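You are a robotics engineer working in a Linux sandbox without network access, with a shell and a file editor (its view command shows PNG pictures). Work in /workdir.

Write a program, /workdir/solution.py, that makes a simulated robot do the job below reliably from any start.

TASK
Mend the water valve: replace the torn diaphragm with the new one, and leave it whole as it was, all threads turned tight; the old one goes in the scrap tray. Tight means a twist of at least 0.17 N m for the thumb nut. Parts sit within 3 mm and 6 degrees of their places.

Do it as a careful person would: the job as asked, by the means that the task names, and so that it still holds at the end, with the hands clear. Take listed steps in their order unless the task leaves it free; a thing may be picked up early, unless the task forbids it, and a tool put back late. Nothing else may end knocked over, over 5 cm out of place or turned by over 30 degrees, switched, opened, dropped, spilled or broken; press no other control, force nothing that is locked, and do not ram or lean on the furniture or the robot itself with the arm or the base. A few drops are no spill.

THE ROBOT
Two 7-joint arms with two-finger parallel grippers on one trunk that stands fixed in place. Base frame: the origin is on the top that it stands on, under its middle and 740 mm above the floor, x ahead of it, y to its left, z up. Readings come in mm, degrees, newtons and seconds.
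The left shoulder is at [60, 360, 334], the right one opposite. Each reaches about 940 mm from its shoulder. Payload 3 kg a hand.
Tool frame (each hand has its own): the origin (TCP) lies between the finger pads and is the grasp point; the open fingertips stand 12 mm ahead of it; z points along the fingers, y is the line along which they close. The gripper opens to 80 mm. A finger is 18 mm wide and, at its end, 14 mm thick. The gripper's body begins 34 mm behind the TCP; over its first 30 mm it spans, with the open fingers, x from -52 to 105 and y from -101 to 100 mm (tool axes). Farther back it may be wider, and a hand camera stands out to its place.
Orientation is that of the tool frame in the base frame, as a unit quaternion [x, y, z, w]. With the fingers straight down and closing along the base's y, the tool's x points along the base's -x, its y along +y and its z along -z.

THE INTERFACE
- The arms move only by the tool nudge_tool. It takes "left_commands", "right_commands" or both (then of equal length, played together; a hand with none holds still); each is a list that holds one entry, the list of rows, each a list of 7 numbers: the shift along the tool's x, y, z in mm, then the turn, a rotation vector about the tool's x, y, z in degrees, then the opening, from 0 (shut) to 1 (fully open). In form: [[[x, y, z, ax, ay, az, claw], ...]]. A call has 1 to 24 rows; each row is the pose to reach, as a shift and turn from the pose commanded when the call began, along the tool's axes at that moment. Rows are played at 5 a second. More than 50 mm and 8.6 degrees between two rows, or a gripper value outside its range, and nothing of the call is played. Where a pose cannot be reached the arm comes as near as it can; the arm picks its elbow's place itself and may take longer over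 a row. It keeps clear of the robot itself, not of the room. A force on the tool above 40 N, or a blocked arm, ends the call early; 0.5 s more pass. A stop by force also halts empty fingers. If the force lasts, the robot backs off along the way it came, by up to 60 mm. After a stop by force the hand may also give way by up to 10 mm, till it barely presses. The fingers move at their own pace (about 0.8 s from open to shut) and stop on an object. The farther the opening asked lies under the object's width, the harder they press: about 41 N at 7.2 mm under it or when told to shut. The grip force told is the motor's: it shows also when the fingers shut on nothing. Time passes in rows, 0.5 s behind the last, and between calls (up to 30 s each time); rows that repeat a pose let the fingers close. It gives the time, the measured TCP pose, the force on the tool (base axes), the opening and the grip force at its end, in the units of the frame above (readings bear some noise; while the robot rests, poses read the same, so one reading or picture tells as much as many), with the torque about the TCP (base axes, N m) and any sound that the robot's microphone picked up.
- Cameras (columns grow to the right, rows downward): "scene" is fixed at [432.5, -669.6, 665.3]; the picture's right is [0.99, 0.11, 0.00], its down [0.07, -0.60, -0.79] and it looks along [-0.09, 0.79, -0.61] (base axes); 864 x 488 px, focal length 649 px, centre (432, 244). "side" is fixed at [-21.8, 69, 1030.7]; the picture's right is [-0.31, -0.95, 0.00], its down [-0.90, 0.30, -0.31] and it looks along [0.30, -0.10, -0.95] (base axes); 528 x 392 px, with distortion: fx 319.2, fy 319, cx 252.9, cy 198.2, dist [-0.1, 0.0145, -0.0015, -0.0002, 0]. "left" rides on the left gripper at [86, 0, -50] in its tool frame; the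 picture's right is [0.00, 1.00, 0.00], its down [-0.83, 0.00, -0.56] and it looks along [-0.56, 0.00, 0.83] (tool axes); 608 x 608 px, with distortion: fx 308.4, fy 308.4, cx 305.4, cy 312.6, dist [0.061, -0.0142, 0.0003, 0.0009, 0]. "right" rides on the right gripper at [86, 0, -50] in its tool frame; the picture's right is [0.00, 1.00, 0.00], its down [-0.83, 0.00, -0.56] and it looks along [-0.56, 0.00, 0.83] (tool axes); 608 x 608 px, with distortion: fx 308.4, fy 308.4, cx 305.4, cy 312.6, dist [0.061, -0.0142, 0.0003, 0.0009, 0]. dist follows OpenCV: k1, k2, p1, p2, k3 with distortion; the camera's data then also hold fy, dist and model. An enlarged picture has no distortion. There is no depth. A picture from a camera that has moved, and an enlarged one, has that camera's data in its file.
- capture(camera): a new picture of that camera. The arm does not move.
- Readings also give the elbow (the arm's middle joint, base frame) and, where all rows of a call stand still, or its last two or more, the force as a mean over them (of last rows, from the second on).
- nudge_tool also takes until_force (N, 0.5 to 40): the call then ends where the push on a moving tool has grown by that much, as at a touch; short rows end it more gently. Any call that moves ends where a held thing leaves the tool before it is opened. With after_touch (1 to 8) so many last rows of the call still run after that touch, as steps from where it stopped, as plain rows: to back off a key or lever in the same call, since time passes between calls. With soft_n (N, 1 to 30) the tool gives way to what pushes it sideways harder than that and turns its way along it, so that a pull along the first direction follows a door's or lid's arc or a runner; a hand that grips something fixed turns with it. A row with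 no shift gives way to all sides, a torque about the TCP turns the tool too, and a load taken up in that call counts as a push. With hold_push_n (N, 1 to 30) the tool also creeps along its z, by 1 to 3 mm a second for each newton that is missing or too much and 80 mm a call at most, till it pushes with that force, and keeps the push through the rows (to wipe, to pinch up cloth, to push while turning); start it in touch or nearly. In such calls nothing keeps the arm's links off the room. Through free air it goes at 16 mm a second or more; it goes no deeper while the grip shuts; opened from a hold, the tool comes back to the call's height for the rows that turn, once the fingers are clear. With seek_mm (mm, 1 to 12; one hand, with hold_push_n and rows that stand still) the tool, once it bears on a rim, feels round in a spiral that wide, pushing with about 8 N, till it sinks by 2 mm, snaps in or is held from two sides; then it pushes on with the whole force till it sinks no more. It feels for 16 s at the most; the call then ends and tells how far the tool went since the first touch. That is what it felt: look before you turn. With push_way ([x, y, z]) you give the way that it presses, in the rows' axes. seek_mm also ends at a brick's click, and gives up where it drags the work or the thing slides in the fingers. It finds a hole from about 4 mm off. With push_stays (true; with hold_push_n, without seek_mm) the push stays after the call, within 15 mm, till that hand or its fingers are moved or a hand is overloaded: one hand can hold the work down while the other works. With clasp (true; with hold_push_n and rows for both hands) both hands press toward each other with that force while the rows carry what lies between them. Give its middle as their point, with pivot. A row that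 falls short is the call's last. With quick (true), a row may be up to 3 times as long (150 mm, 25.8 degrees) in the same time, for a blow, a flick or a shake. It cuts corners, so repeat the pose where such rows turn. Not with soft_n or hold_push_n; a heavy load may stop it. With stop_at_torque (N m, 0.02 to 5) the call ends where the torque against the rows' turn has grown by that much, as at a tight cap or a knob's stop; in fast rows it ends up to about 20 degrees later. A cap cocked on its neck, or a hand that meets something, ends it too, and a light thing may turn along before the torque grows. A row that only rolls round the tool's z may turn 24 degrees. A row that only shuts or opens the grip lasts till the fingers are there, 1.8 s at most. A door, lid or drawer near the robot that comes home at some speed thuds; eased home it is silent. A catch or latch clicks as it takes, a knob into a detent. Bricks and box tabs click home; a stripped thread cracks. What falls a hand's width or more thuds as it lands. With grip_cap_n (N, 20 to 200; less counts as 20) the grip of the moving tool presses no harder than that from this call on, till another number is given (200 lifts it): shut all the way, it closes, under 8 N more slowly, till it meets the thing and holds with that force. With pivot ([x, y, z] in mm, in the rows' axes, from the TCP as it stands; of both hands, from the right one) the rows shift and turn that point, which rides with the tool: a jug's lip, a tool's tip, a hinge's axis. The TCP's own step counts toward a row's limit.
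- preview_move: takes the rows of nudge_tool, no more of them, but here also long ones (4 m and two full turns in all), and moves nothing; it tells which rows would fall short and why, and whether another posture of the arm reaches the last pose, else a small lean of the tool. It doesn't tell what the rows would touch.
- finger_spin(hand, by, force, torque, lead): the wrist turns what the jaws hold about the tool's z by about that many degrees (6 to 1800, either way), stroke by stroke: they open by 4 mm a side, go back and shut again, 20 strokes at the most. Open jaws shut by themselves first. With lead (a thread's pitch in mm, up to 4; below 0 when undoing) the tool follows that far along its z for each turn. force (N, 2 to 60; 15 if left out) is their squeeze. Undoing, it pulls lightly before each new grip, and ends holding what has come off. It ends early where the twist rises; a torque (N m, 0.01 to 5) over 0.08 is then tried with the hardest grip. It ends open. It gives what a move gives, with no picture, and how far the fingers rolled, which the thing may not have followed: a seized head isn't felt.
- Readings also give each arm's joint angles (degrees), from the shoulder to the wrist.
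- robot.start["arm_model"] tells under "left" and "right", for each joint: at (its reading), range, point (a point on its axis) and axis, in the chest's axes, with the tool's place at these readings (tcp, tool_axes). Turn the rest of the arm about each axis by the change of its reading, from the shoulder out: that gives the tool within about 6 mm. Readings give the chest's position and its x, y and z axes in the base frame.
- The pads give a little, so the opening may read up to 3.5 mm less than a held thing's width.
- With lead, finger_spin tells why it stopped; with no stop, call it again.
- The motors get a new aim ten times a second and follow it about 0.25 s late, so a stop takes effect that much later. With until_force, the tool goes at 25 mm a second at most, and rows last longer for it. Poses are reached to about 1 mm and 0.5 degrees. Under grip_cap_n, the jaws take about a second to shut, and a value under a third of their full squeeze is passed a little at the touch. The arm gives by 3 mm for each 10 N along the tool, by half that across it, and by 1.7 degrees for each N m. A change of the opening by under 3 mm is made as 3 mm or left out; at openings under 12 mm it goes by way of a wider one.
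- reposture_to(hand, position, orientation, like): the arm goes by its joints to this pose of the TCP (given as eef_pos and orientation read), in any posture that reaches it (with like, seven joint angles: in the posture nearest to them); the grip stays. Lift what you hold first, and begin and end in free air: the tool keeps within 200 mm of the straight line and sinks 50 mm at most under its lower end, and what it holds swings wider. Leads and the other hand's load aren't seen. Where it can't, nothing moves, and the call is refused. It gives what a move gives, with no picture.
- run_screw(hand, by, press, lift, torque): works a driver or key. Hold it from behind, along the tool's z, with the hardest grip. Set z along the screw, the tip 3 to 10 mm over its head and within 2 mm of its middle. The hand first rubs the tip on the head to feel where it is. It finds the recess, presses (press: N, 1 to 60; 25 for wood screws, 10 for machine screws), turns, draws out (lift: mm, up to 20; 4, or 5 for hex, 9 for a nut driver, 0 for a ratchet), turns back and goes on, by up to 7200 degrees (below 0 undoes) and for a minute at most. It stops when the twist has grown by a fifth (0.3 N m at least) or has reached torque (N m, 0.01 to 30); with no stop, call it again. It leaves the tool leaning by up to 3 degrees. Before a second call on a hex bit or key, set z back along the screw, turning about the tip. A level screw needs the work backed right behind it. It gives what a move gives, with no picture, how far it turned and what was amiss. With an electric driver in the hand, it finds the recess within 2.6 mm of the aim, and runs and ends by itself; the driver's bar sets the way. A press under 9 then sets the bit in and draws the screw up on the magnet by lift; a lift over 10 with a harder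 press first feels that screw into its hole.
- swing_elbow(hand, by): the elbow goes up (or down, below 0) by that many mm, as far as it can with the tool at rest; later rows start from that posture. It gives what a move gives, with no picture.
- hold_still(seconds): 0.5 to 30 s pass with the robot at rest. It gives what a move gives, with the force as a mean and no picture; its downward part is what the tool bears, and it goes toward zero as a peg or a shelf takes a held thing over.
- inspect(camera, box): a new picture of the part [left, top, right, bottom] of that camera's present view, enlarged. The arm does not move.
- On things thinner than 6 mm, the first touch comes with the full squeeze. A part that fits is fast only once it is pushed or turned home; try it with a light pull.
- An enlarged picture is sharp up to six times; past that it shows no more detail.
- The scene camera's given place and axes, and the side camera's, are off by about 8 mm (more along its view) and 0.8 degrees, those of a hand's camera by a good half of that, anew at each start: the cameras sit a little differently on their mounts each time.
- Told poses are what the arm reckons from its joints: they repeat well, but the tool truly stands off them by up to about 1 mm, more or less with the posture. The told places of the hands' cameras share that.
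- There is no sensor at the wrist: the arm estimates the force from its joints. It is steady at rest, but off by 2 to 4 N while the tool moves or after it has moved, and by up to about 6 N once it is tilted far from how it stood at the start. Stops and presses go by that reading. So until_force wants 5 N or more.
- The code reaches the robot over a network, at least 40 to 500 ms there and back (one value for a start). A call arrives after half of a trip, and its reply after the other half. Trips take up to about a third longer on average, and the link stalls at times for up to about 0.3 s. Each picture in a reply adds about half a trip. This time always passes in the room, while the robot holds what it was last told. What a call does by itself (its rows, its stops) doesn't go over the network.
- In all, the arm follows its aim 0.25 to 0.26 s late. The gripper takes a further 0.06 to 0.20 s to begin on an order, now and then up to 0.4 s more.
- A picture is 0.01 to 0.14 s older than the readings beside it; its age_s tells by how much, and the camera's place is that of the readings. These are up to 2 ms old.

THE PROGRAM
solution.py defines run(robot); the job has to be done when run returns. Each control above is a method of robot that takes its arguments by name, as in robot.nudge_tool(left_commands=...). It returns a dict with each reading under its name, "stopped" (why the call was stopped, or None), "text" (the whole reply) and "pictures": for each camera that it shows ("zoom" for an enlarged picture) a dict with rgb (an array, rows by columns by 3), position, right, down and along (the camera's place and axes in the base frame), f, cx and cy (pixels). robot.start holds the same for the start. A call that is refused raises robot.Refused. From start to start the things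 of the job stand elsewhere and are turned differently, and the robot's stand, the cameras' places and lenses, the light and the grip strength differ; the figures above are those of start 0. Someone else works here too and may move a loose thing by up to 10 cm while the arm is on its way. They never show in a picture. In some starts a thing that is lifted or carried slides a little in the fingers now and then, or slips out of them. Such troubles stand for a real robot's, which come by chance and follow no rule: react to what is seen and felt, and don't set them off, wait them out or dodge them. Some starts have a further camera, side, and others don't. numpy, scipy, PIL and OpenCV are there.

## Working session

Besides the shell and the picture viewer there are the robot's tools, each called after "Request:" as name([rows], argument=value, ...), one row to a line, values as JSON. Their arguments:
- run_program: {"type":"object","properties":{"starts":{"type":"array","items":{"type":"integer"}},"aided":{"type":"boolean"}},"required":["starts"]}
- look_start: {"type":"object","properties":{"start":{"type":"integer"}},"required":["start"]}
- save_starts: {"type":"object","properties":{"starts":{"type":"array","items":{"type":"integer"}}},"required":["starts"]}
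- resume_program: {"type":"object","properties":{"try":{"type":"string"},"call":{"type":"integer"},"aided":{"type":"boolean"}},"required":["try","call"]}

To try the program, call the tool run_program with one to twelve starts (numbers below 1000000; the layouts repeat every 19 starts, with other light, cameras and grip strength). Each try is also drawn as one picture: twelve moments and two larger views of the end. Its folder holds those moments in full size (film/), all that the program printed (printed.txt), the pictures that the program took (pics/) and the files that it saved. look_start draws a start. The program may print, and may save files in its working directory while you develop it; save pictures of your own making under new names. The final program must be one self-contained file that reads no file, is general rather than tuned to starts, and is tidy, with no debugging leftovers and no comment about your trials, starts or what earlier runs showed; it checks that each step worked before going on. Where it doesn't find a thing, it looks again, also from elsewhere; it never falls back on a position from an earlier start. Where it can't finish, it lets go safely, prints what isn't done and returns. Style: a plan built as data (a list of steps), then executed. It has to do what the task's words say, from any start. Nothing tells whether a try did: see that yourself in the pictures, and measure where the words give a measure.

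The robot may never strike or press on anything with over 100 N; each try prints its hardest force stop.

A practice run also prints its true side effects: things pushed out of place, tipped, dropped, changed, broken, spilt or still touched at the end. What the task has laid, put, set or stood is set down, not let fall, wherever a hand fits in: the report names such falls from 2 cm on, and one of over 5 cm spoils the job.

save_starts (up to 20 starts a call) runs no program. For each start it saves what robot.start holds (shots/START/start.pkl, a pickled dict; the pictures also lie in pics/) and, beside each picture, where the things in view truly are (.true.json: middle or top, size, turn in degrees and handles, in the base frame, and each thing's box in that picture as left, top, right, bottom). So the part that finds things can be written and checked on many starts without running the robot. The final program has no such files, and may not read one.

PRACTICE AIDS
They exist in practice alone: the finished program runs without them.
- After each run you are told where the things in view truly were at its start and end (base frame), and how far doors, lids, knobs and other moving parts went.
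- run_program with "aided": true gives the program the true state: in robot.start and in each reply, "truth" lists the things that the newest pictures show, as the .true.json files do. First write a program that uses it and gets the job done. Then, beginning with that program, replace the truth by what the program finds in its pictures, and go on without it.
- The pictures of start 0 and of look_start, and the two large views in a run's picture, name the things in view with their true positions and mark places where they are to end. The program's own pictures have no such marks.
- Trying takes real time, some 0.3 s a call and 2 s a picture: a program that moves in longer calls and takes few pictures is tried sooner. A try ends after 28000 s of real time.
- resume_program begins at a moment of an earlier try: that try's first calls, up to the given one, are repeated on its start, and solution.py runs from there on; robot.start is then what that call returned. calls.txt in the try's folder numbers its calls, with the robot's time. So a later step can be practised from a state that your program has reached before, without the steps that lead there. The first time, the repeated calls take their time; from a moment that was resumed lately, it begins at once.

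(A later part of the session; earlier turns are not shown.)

View /workdir/runs/036_start255/film.png

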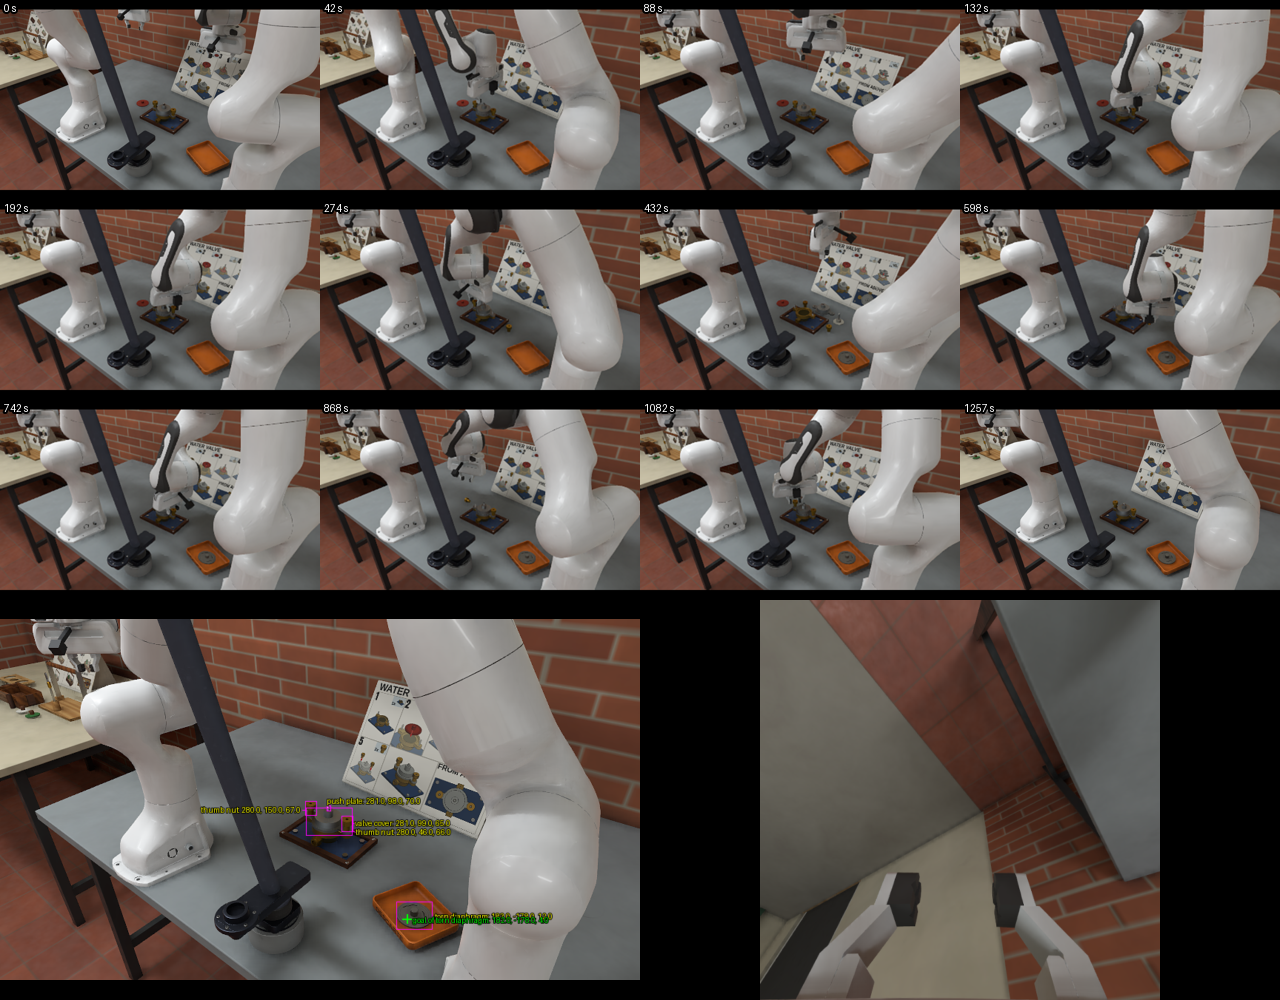

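View /workdir/runs/036_start252/film.png

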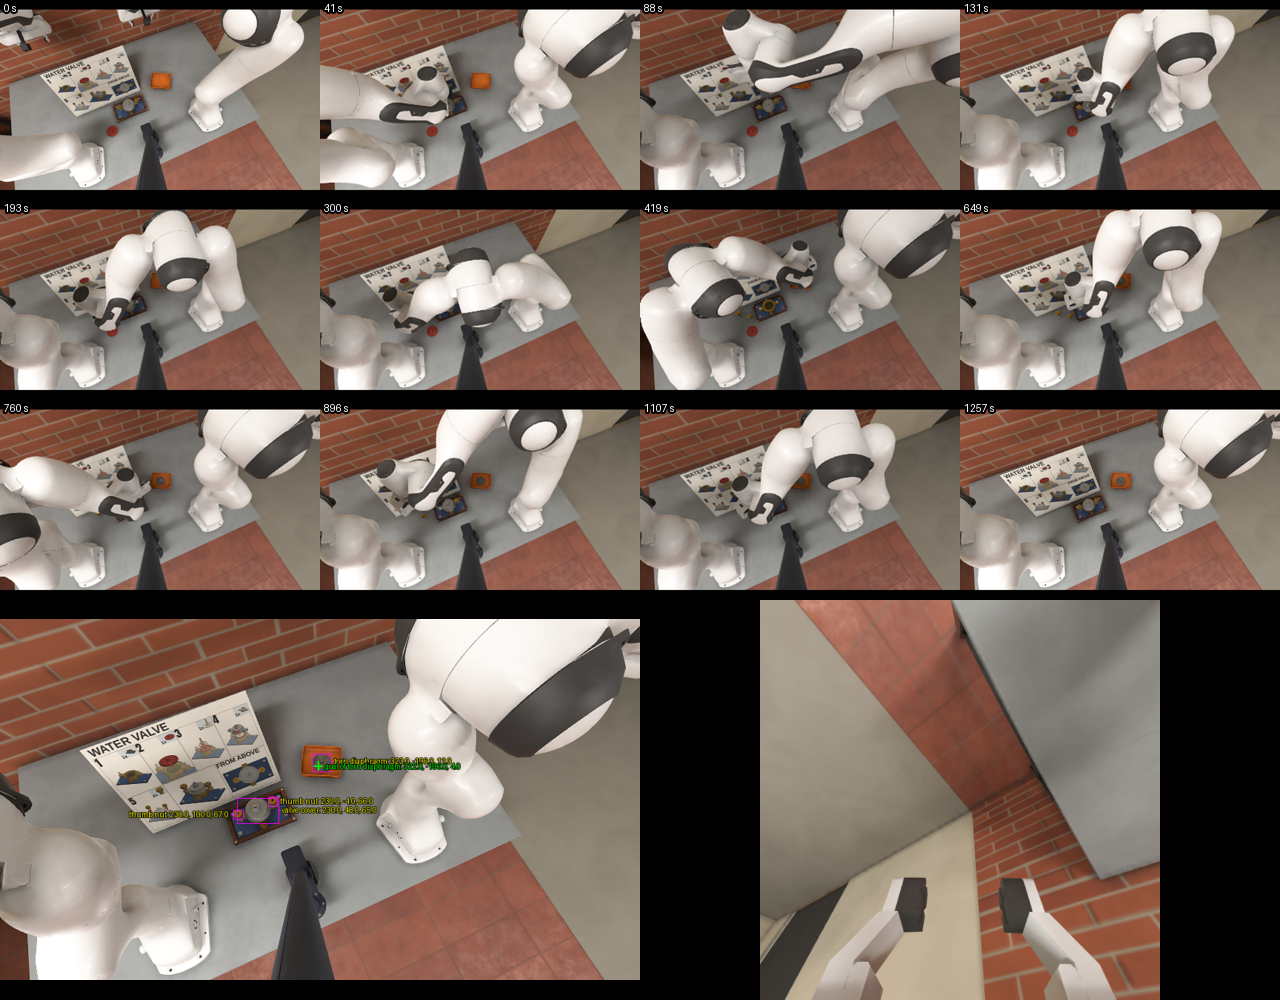

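```bash
cd /workdir && awk '/== STEP 18/,/== STEP 20/' runs/035_start239/printed.txt | grep -v "^$" | sed -E 's/ q \[[^]]*\]//' | cut -c1-260 | head -90; echo; grep -h "spin\|finge " runs/035_*/printed.txt | sed -E 's/.*q \[[^]]*\]//; s/[0-9]+ degrees/N degrees/g; s/[0-9]+ strokes?/N strokes/' | cut -c1-200 | sort | uniq -c | sort -rn | head
```

```text
== STEP 18 tighten second nut call 435 t 955.4 wall 1206
   #438 t960.5 nudge r n3 [-1.0, -0.2, -6.7, -0.3, 0.9, -0.1, 0.4]  -> [229.7, 100.7, 129.8] yaw 179.2 lean 1.1 w 33.9 g 0.0 F [-0.2, -1.5, -1.2] Tz -0.2  right joints allow a turn about the tool's z of: [260.0, -100.0]
  see#439 valve body*: [229.75  49.03  46.84] [ 1.21  0.09 -0.36] moved [ 0.24 -0.16 -0.28] sup 0.72 view 0.86 merit 0.72 (0.6s)
  see#440 second nut: [230.55 101.01  59.26] [ -0.73  -1.42 179.31] moved [ 0.01  0.02 -0.04] sup 0.88 view 1.00 merit 0.88 (0.3s)
   #441 t964.0 nudge r n1 [0.0, 0.0, 0.0, 0.0, 0.0, 0.0, 0.4] {'grip_cap_n': 200} -> [229.8, 100.6, 129.7] yaw 179.2 lean 1.1 w 33.9 g 0.1 F [-0.1, -1.4, -1.1] Tz -0.2  right joints allow a turn about the tool's z of: [260.0, -100.0]
   #442 t965.7 nudge r n2 [0.2, 0.8, 10.5, -0.1, -0.0, -0.1, 0.4]  -> [230.3, 99.5, 119.4] yaw 179.5 lean 0.6 w 33.9 g 0.0 F [-0.1, 0.4, 0.4] Tz -0.04  right joints allow a turn about the tool's z of: [260.0, -140.0]
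   #443 t970.9 nudge r n21 [-0.1, -0.7, 30.3, 0.4, 0.2, 0.2, 0.4] {'until_force': 10} -> [229.9, 100.3, 89.6] yaw 179.5 lean 1.3 w 33.9 g 0.1 F [-0.4, -2.0, 1.9] Tz -0.14  right joints allow a turn about the tool's z of: [270.0, -140.0]
   #444 t972.0 nudge r n1 [0.4, -0.2, 0.5, -0.2, -0.1, 0.2, 0.4]  -> [230.6, 101.3, 88.6] yaw 179.0 lean 1.2 w 33.9 g 0.1 F [-0.1, -0.9, 1.1] Tz -0.05  right joints allow a turn about the tool's z of: [260.0, -140.0]
   #445 t973.1 nudge r n1 [-0.3, 0.8, -0.6, -0.1, -0.1, -0.3, 0.4]  -> [229.5, 100.1, 88.9] yaw 179.4 lean 1.1 w 33.9 g 0.1 F [-0.6, -2.0, -0.2] Tz -0.09  right joints allow a turn about the tool's z of: [270.0, -140.0]
   #446 t974.3 nudge r n1 [0.8, -0.4, -0.2, -0.1, 0.2, 0.1, 0.4]  -> [231.1, 100.1, 89.8] yaw 179.3 lean 1.1 w 33.9 g 0.1 F [-1.0, -1.3, 0.0] Tz -0.08  right joints allow a turn about the tool's z of: [260.0, -140.0]
   #447 t975.5 nudge r n1 [-0.8, -0.4, 0.6, -0.1, 0.2, -0.0, 0.4]  -> [230.4, 100.9, 88.6] yaw 179.3 lean 0.9 w 33.9 g 0.0 F [0.6, -0.6, -0.4] Tz -0.06  right joints allow a turn about the tool's z of: [260.0, -140.0]
   #448 t976.6 nudge r n1 [0.0, 0.0, 0.0, 0.0, 0.0, 0.0, 0.4] {'grip_cap_n': 20} -> [230.2, 100.8, 88.6] yaw 179.3 lean 0.9 w 33.9 g 0.0 F [0.6, -0.7, -0.3] Tz -0.05  right joints allow a turn about the tool's z of: [260.0, -140.0]
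   #449 t978.4 nudge r n4 [0.0, 0.0, 0.0, 0.0, 0.0, -65.3, 0.4]  -> [229.9, 100.9, 88.7] yaw -115.1 lean 1.1 w 33.9 g 0.0 F [-1.6, -0.1, -1.9] Tz -0.17  right joints allow a turn about the tool's z of: [330.0, -80.0]
   #450 t980.4 nudge r n1 [0.0, 0.0, 0.0, 0.0, 0.0, 0.0, 0.2] {'grip_cap_n': 20} -> [230.0, 100.9, 88.8] yaw -115.6 lean 1.1 w 23.4 g 18.1 F [-1.7, 0.0, -2.1] Tz -0.18  right joints allow a turn about the tool's z of: [330.0, -80.0]
   #451 t983.7 nudge r n12 [0.0, 0.0, 0.7, 0.0, 0.0, 258.0, 0.2]  -> [229.9, 100.7, 88.1] yaw -13.8 lean 0.9 w 23.4 g 17.7 F [-1.9, 1.8, -0.5] Tz -0.13  right joints allow a turn about the tool's z of: [70.0, -330.0]
   #452 t987.5 nudge r n12 [0.0, 0.0, 0.0, 0.0, 0.0, -237.9, 0.4]  -> [230.0, 100.7, 87.9] yaw -135.2 lean 1.1 w 35.3 g 0.1 F [0.1, -0.8, -2.0] Tz -0.13  right joints allow a turn about the tool's z of: [310.0, -100.0]
   #453 t989.5 nudge r n1 [0.0, 0.0, 0.0, 0.0, 0.0, 0.0, 0.2] {'grip_cap_n': 20} -> [230.0, 100.8, 87.9] yaw -135.4 lean 1.1 w 23.4 g 17.1 F [0.1, -1.1, -1.8] Tz -0.1  right joints allow a turn about the tool's z of: [310.0, -100.0]
   #454 t993.0 nudge r n12 [0.0, 0.0, 0.7, 0.0, 0.0, 258.0, 0.2]  -> [230.3, 100.7, 87.4] yaw -33.7 lean 1.0 w 23.4 g 16.8 F [0.9, -0.5, -0.7] Tz -0.19  right joints allow a turn about the tool's z of: [50.0, -350.0]
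   #455 t996.6 nudge r n12 [0.0, 0.0, 0.0, 0.0, 0.0, -255.2, 0.4]  -> [230.2, 100.6, 87.4] yaw -137.9 lean 1.1 w 35.3 g 0.1 F [0.0, -0.5, -1.8] Tz -0.08  right joints allow a turn about the tool's z of: [310.0, -100.0]
   #456 t998.6 nudge r n1 [0.0, 0.0, 0.0, 0.0, 0.0, 0.0, 0.2] {'grip_cap_n': 20} -> [230.1, 100.8, 87.5] yaw -138.4 lean 1.1 w 23.1 g 16.3 F [-0.6, -0.2, -1.8] Tz -0.08  right joints allow a turn about the tool's z of: [310.0, -100.0]
   #457 t1001.9 nudge r n12 [0.0, 0.0, 0.7, 0.0, 0.0, 258.0, 0.2]  -> [230.3, 100.7, 86.9] yaw -36.6 lean 1.0 w 22.8 g 18.1 F [-1.3, 0.2, -1.5] Tz -0.19  right joints allow a turn about the tool's z of: [50.0, -360.0]
   #458 t1005.7 nudge r n12 [0.0, 0.0, 0.0, 0.0, 0.0, -257.6, 0.4]  -> [230.4, 101.1, 86.7] yaw -138.5 lean 1.2 w 35.0 g 0.0 F [-1.9, -1.1, -0.6] Tz -0.08  right joints allow a turn about the tool's z of: [310.0, -100.0]
   #459 t1007.6 nudge r n1 [0.0, 0.0, 0.0, 0.0, 0.0, 0.0, 0.2] {'grip_cap_n': 20} -> [230.5, 101.0, 86.6] yaw -138.9 lean 1.1 w 23.4 g 17.6 F [-1.5, -1.4, -0.7] Tz -0.05  right joints allow a turn about the tool's z of: [310.0, -100.0]
   #460 t1010.9 nudge r n12 [0.0, 0.0, 0.7, 0.0, 0.0, 258.0, 0.2]  -> [229.9, 101.1, 86.1] yaw -36.8 lean 0.9 w 23.4 g 17.3 F [0.5, -0.6, -1.2] Tz -0.31  right joints allow a turn about the tool's z of: [50.0, -360.0]
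   #461 t1014.5 nudge r n12 [0.0, 0.0, 0.0, 0.0, 0.0, -258.1, 0.4]  -> [230.0, 100.9, 86.0] yaw -138.1 lean 1.1 w 35.3 g 0.1 F [0.7, -2.2, -0.7] Tz -0.12  right joints allow a turn about the tool's z of: [310.0, -100.0]
   #462 t1016.5 nudge r n1 [0.0, 0.0, 0.0, 0.0, 0.0, 0.0, 0.2] {'grip_cap_n': 20} -> [230.0, 100.8, 85.8] yaw -138.5 lean 1.1 w 23.1 g 16.8 F [0.6, -1.6, -0.6] Tz -0.12  right joints allow a turn about the tool's z of: [310.0, -100.0]
   #463 t1019.9 nudge r n12 [0.0, 0.0, 0.7, 0.0, 0.0, 258.0, 0.2]  -> [230.4, 100.6, 85.4] yaw -36.8 lean 1.1 w 22.8 g 18.4 F [-0.3, 1.2, -0.9] Tz -0.09  right joints allow a turn about the tool's z of: [50.0, -360.0]
   #464 t1023.5 nudge r n12 [0.0, 0.0, 0.0, 0.0, 0.0, -257.2, 0.4]  -> [229.9, 100.9, 85.4] yaw -139.0 lean 1.2 w 35.0 g 0.1 F [1.7, -0.2, -0.7] Tz -0.04  right joints allow a turn about the tool's z of: [310.0, -100.0]
   #465 t1025.5 nudge r n1 [0.0, 0.0, 0.0, 0.0, 0.0, 0.0, 0.2] {'grip_cap_n': 20} -> [230.1, 100.8, 85.3] yaw -139.5 lean 1.1 w 23.4 g 17.4 F [1.1, 0.4, -1.0] Tz -0.01  right joints allow a turn about the tool's z of: [310.0, -100.0]
   #466 t1029.0 nudge r n12 [0.0, 0.0, 0.7, 0.0, 0.0, 258.0, 0.2]  -> [230.2, 100.9, 84.5] yaw -37.6 lean 1.1 w 23.4 g 17.4 F [-0.1, -0.4, -0.4] Tz -0.18  right joints allow a turn about the tool's z of: [50.0, -360.0]
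   #467 t1032.8 nudge r n13 [0.0, 0.0, 0.0, 0.0, 0.0, -258.6, 0.4]  -> [229.7, 100.6, 84.3] yaw -138.5 lean 1.1 w 35.3 g 0.0 F [2.1, -0.2, -0.3] Tz -0.2  right joints allow a turn about the tool's z of: [310.0, -100.0]
   #468 t1034.8 nudge r n1 [0.0, 0.0, 0.0, 0.0, 0.0, 0.0, 0.2] {'grip_cap_n': 20} -> [229.9, 100.7, 84.5] yaw -139.0 lean 1.1 w 23.1 g 18.2 F [1.3, 0.3, -1.1] Tz -0.2  right joints allow a turn about the tool's z of: [310.0, -100.0]
   #469 t1038.3 nudge r n12 [0.0, 0.0, 0.7, 0.0, 0.0, 258.0, 0.2]  -> [230.2, 100.8, 83.9] yaw -37.0 lean 1.0 w 22.8 g 17.1 F [0.9, 0.4, -1.0] Tz -0.16  right joints allow a turn about the tool's z of: [50.0, -360.0]
   #470 t1042.0 nudge r n12 [0.0, 0.0, 0.0, 0.0, 0.0, -257.6, 0.4]  -> [230.0, 101.0, 83.5] yaw -138.8 lean 1.3 w 35.0 g 0.0 F [-1.4, -1.0, -0.1] Tz -0.09  right joints allow a turn about the tool's z of: [310.0, -100.0]
   #471 t1044.0 nudge r n1 [0.0, 0.0, 0.0, 0.0, 0.0, 0.0, 0.2] {'grip_cap_n': 20} -> [229.9, 101.1, 83.4] yaw -139.1 lean 1.1 w 23.4 g 18.1 F [-1.5, -1.8, -0.1] Tz -0.07  right joints allow a turn about the tool's z of: [310.0, -100.0]
   #472 t1047.3 nudge r n12 [0.0, 0.0, 0.3, 0.0, 0.0, 258.0, 0.2]  -> [230.5, 100.5, 83.3] yaw -37.4 lean 1.1 w 23.4 g 18.5 F [-0.1, -1.3, 1.3] Tz 0.05  right joints allow a turn about the tool's z of: [50.0, -360.0]
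   #473 t1051.0 nudge r n12 [0.0, 0.0, 0.0, 0.0, 0.0, -257.7, 0.4]  -> [230.8, 100.7, 83.2] yaw -139.1 lean 1.0 w 35.3 g 0.1 F [-1.2, -1.4, -0.9] Tz 0.0  right joints allow a turn about the tool's z of: [310.0, -100.0]
   #474 t1052.9 nudge r n1 [0.0, 0.0, 0.0, 0.0, 0.0, 0.0, 0.2] {'grip_cap_n': 20} -> [230.5, 101.0, 83.3] yaw -139.6 lean 1.0 w 23.1 g 16.4 F [-0.5, -0.8, -0.9] Tz -0.05  right joints allow a turn about the tool's z of: [310.0, -100.0]
   #475 t1056.3 nudge r n12 [0.0, 0.0, 0.0, 0.0, 0.0, 258.0, 0.2]  -> [230.1, 100.9, 83.7] yaw -37.6 lean 0.9 w 23.4 g 20.4 F [-1.7, 0.0, -1.0] Tz -0.07  right joints allow a turn about the tool's z of: [50.0, -360.0]
   #476 t1059.9 nudge r n12 [0.0, 0.0, 0.0, 0.0, 0.0, -257.7, 0.4]  -> [230.3, 100.4, 84.1] yaw -139.6 lean 1.1 w 35.3 g 0.1 F [0.3, -1.9, -0.6] Tz -0.1  right joints allow a turn about the tool's z of: [310.0, -100.0]
   #477 t1061.8 nudge r n1 [0.0, 0.0, 0.0, 0.0, 0.0, 0.0, 0.2] {'grip_cap_n': 20} -> [230.1, 100.5, 84.0] yaw -139.9 lean 1.2 w 22.8 g 18.8 F [-0.1, -2.0, -0.2] Tz -0.1  right joints allow a turn about the tool's z of: [310.0, -100.0]
   #478 t1066.1 nudge r n12 [0.0, 0.0, 0.0, 0.0, 0.0, 258.0, 0.2]  -> [230.8, 100.7, 83.4] yaw -38.1 lean 0.9 w 23.4 g 20.9 F [1.2, -1.4, -0.7] Tz -0.12  right joints allow a turn about the tool's z of: [50.0, -360.0]
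   #479 t1067.5 nudge r n1 [0.0, 0.0, 0.0, 0.0, 0.0, 0.0, 0.4] {'grip_cap_n': 200} -> [230.0, 101.3, 83.4] yaw -38.1 lean 1.0 w 35.3 g 0.1 F [-1.3, -1.4, -0.8] Tz -0.06  right joints allow a turn about the tool's z of: [50.0, -360.0]
   #480 t1069.9 nudge r n7 [0.0, 0.0, 0.0, 0.0, 0.0, -129.1, 0.4]  -> [229.2, 101.2, 83.5] yaw 91.6 lean 0.8 w 35.3 g 0.0 F [-0.3, -1.1, -1.6] Tz 0.01  right joints allow a turn about the tool's z of: [180.0, -230.0]
   #481 t1083.1 finge r n1 [0] {'hand': 'right', 'by': 60, 'force': 40, 'torque': 0.3, 'lead': 1.0} -> [229.9, 101.5, 83.1] yaw 85.5 lean 0.8 w 35.7 g 0.1 F [-0.5, -1.3, -1.3] Tz 0.03 the twist at the wrist rose to the torque asked for fingers rolled: 1.0 stro
   #482 t1084.7 nudge r n3 [0.0, 0.0, -40.0, 0.0, 0.0, -0.0, 0.4]  -> [229.9, 100.6, 123.0] yaw 85.5 lean 0.8 w 35.7 g 0.0 F [-0.9, -0.5, -1.7] Tz -0.13  right joints allow a turn about the tool's z of: [170.0, -200.0]
  see#483 valve body*: [229.67  49.33  47.03] [ 1.25  0.33 -0.26] moved [-0.08  0.3   0.2 ] sup 0.65 view 0.83 merit 0.65 (0.5s)
  see#484 second nut: [230.11 101.16  53.48] [ -0.01  -0.63 179.42] moved [-0.34 -0.23 -0.69] sup 0.90 view 1.00 merit 0.90 (0.3s)
== STEP 19 tighten first nut call 484 t 1084.7 wall 1426
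   #487 t1092.6 nudge r n18 [104.2, -7.9, -0.2, 0.2, -0.1, -94.2, 0.4]  -> [229.4, -4.0, 122.4] yaw 179.7 lean 0.9 w 35.7 g 0.0 F [-0.2, 0.5, -1.9] Tz -0.25  right joints allow a turn about the tool's z of: [230.0, -90.0]
  see#488 valve body*: [229.13  49.44  46.83] [ 1.24  0.2  -0.05] moved [-0.54  0.11 -0.2 ] sup 0.72 view 0.87 merit 0.72 (0.6s)
  see#489 first nut: [229.64  -2.45  51.48] [  0.19  -1.33 119.98] moved [-0.03  0.09 -0.21] sup 0.87 view 1.00 merit 0.87 (0.3s)
   #490 t1096.2 nudge r n1 [0.0, 0.0, 0.0, 0.0, 0.0, 0.0, 0.4] {'grip_cap_n': 200} -> [229.3, -3.9, 122.4] yaw 179.7 lean 0.9 w 35.7 g 0.0 F [-0.1, 0.6, -2.0] Tz -0.26  right joints allow a turn about the tool's z of: [230.0, -90.0]
   #491 t1097.5 nudge r n2 [-0.1, -0.2, 11.0, 0.1, 0.0, -0.1, 0.4]  -> [229.4, -4.0, 111.1] yaw 179.7 lean 0.9 w 35.7 g 0.0 F [0.1, -1.2, -0.8] Tz 0.02  right joints allow a turn about the tool's z of: [230.0, -90.0]
   #492 t1102.4 nudge r n20 [-0.1, -0.5, 29.7, 0.1, 0.0, -0.1, 0.4] {'until_force': 10} -> [228.8, -2.1, 81.4] yaw 179.7 lean 1.2 w 35.7 g 0.1 F [1.1, 0.7, -0.5] Tz 0.02  right joints allow a turn about the tool's z of: [280.0, -100.0]
   #493 t1103.7 nudge r n1 [0.6, 0.9, 0.0, -0.1, -0.2, -0.1, 0.4]  -> [229.7, -2.6, 81.5] yaw 179.9 lean 1.1 w 35.7 g 0.0 F [-0.1, 0.7, -1.0] Tz 0.05  right joints allow a turn about the tool's z of: [280.0, -140.0]
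   #494 t1104.9 nudge r n1 [-0.3, 0.4, 0.1, -0.0, 0.0, 0.1, 0.4]  -> [229.3, -3.1, 81.4] yaw 180.0 lean 1.1 w 35.7 g 0.0 F [0.2, 0.3, -1.3] Tz 0.06  right joints allow a turn about the tool's z of: [280.0, -100.0]
   #495 t1106.0 nudge r n1 [0.0, 0.0, 0.0, 0.0, 0.0, 0.0, 0.4] {'grip_cap_n': 20} -> [229.3, -3.3, 81.2] yaw 179.9 lean 1.1 w 35.7 g 0.1 F [0.2, 0.2, -1.4] Tz 0.05  right joints allow a turn about the tool's z of: [280.0, -100.0]
   #496 t1107.8 nudge r n4 [0.0, 0.0, 0.0, 0.0, 0.0, -53.4, 0.4]  -> [229.1, -3.2, 81.1] yaw -126.4 lean 1.1 w 35.7 g 0.0 F [-0.2, -0.5, 0.1] Tz 0.03  right joints allow a turn about the tool's z of: [330.0, -40.0]
   #497 t1109.7 nudge r n1 [0.0, 0.0, 0.0, 0.0, 0.0, 0.0, 0.2] {'grip_cap_n': 20} -> [229.1, -3.2, 81.0] yaw -126.8 lean 1.1 w 22.8 g 18.0 F [-0.4, -0.3, 0.4] Tz -0.01  right joints allow a turn about the tool's z of: [330.0, -40.0]
   #498 t1113.1 nudge r n12 [0.0, 0.0, 0.0, 0.0, 0.0, 258.0, 0.2]  -> [229.8, -3.3, 81.0] yaw -25.0 lean 1.0 w 23.4 g 20.6 F [0.8, -1.4, 0.8] Tz -0.01  right joints allow a turn about the tool's z of: [80.0, -300.0]
   #499 t1114.4 nudge r n1 [0.0, 0.0, 0.0, 0.0, 0.0, 0.0, 0.4] {'grip_cap_n': 200} -> [229.7, -3.3, 81.0] yaw -25.0 lean 0.9 w 35.3 g 0.0 F [0.0, -0.3, -1.1] Tz -0.1  right joints allow a turn about the tool's z of: [80.0, -300.0]
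   #500 t1116.6 nudge r n6 [0.0, 0.0, 0.0, 0.0, 0.0, -113.7, 0.4]  -> [228.8, -3.0, 81.3] yaw 89.4 lean 1.0 w 35.3 g 0.1 F [0.0, -0.5, -1.4] Tz -0.05  right joints allow a turn about the tool's z of: [190.0, -190.0]
   #501 t1129.7 finge r n1 [0] {'hand': 'right', 'by': 60, 'force': 40, 'torque': 0.3, 'lead': 1.0} -> [229.4, -3.1, 81.2] yaw 77.2 lean 1.1 w 36.8 g 0.0 F [-0.4, 0.4, -2.3] Tz -0.07 the twist at the wrist rose to the torque asked for fingers rolled: 1.0 strok
   #502 t1131.3 nudge r n3 [-0.0, -0.0, -40.0, 0.0, 0.0, 0.0, 0.5]  -> [229.0, -4.2, 121.4] yaw 77.2 lean 1.1 w 36.8 g 0.0 F [0.0, -0.2, -1.7] Tz 0.02  right joints allow a turn about the tool's z of: [130.0, -190.0]
  see#503 valve body*: [229.38  49.01  46.79] [ 1.23  0.11 -0.24] moved [ 0.25 -0.43 -0.05] sup 0.69 view 0.90 merit 0.69 (0.5s)
  see#504 first nut: [229.56  -3.14  51.39] [  0.13  -0.55 119.8 ] moved [-0.15 -0.25 -0.06] sup 0.87 view 1.00 merit 0.87 (0.3s)
== STEP 20 check scrap torn diaphragm call 504 t 1131.3 wall 1490

     14  the twist at the wrist rose to the torque asked for fingers rolled: 2.N strokes: 2
     11  the twist at the wrist rose to the torque asked for fingers rolled: 1.N strokes: 2
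      3  the twist at the wrist rose to the torque asked for fingers rolled: 17.N strokes: 2
      2  the twist at the wrist rose to the torque asked for head pan, tilt: [17.5, 70.4] fingers rolled: 11.N strokes: 2
      1  the twist at the wrist rose to the torque asked for head pan, tilt: [17.5, 70.4] fingers rolled: 22.N strokes: 2
      1  the twist at the wrist rose to the torque asked for fingers rolled: 32.N strokes: 2
      1  the twist at the wrist rose to the torque asked for fingers rolled: 31.N strokes: 2
      1  the twist at the wrist rose to the torque asked for fingers rolled: 22.N strokes: 2
      1  the twist at the wrist rose to the torque asked for fingers rolled: 16.N strokes: 2
      1  the twist at the wrist rose to the torque asked for fingers rolled: 11.N strokes: 2
```

```bash
cd /workdir && cmp solution.py runs/036_start249/solution.py && echo "same as the last run"; cat src/*.py | cmp - solution.py && echo "clean build"; grep -h "finge " runs/035_*/printed.txt | wc -l; grep -h "finge " runs/035_*/printed.txt | grep -c "rose to the torque"; cat runs/036_*/printed.txt | sed -E 's/^[^:]*: the [a-z ]*(nut|diaphragm|cover|plate) //' | sort | uniq -c
```

```text
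same as the last run
clean build
37
36
     12 The valve is mended.
      3 does not stand upright yet
      5 is not where it was
      2 slipped out of the fingers
```

```bash
cd /workdir && f=$(grep "finge " runs/035_*/printed.txt | grep -v "rose to the torque" | cut -d: -f1); echo $f; grep "finge \|== STEP 1[6-9]" $f | sed -E 's/ n1 .* q \[[^]]*\]//' | cut -c1-200; grep -c "finge .*rose to the torque" runs/035_*/printed.txt | cut -d: -f2 | tr '\n' ' '
```

```text
runs/035_start247/printed.txt
== STEP 16 tighten first nut call 371 t 646.6 wall 851
   #426 t781.3 finge r  head pan, tilt: [17.5, 70.4] fingers rolled: 60.0 strokes: 1
   #427 t794.9 finge r the twist at the wrist rose to the torque asked for head pan, tilt: [17.5, 70.4] fingers rolled: 22.0 strokes: 2
== STEP 17 fit second nut call 430 t 796.2 wall 1111
== STEP 18 tighten second nut call 494 t 922.2 wall 1251
   #544 t1048.7 finge r the twist at the wrist rose to the torque asked for head pan, tilt: [17.5, 70.4] fingers rolled: 11.0 strokes: 2
== STEP 19 tighten first nut call 547 t 1050.0 wall 1478
   #569 t1100.6 finge r the twist at the wrist rose to the torque asked for head pan, tilt: [17.5, 70.4] fingers rolled: 11.0 strokes: 2
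3 3 3 3 3 3 3 3 3 3 3 3 
```

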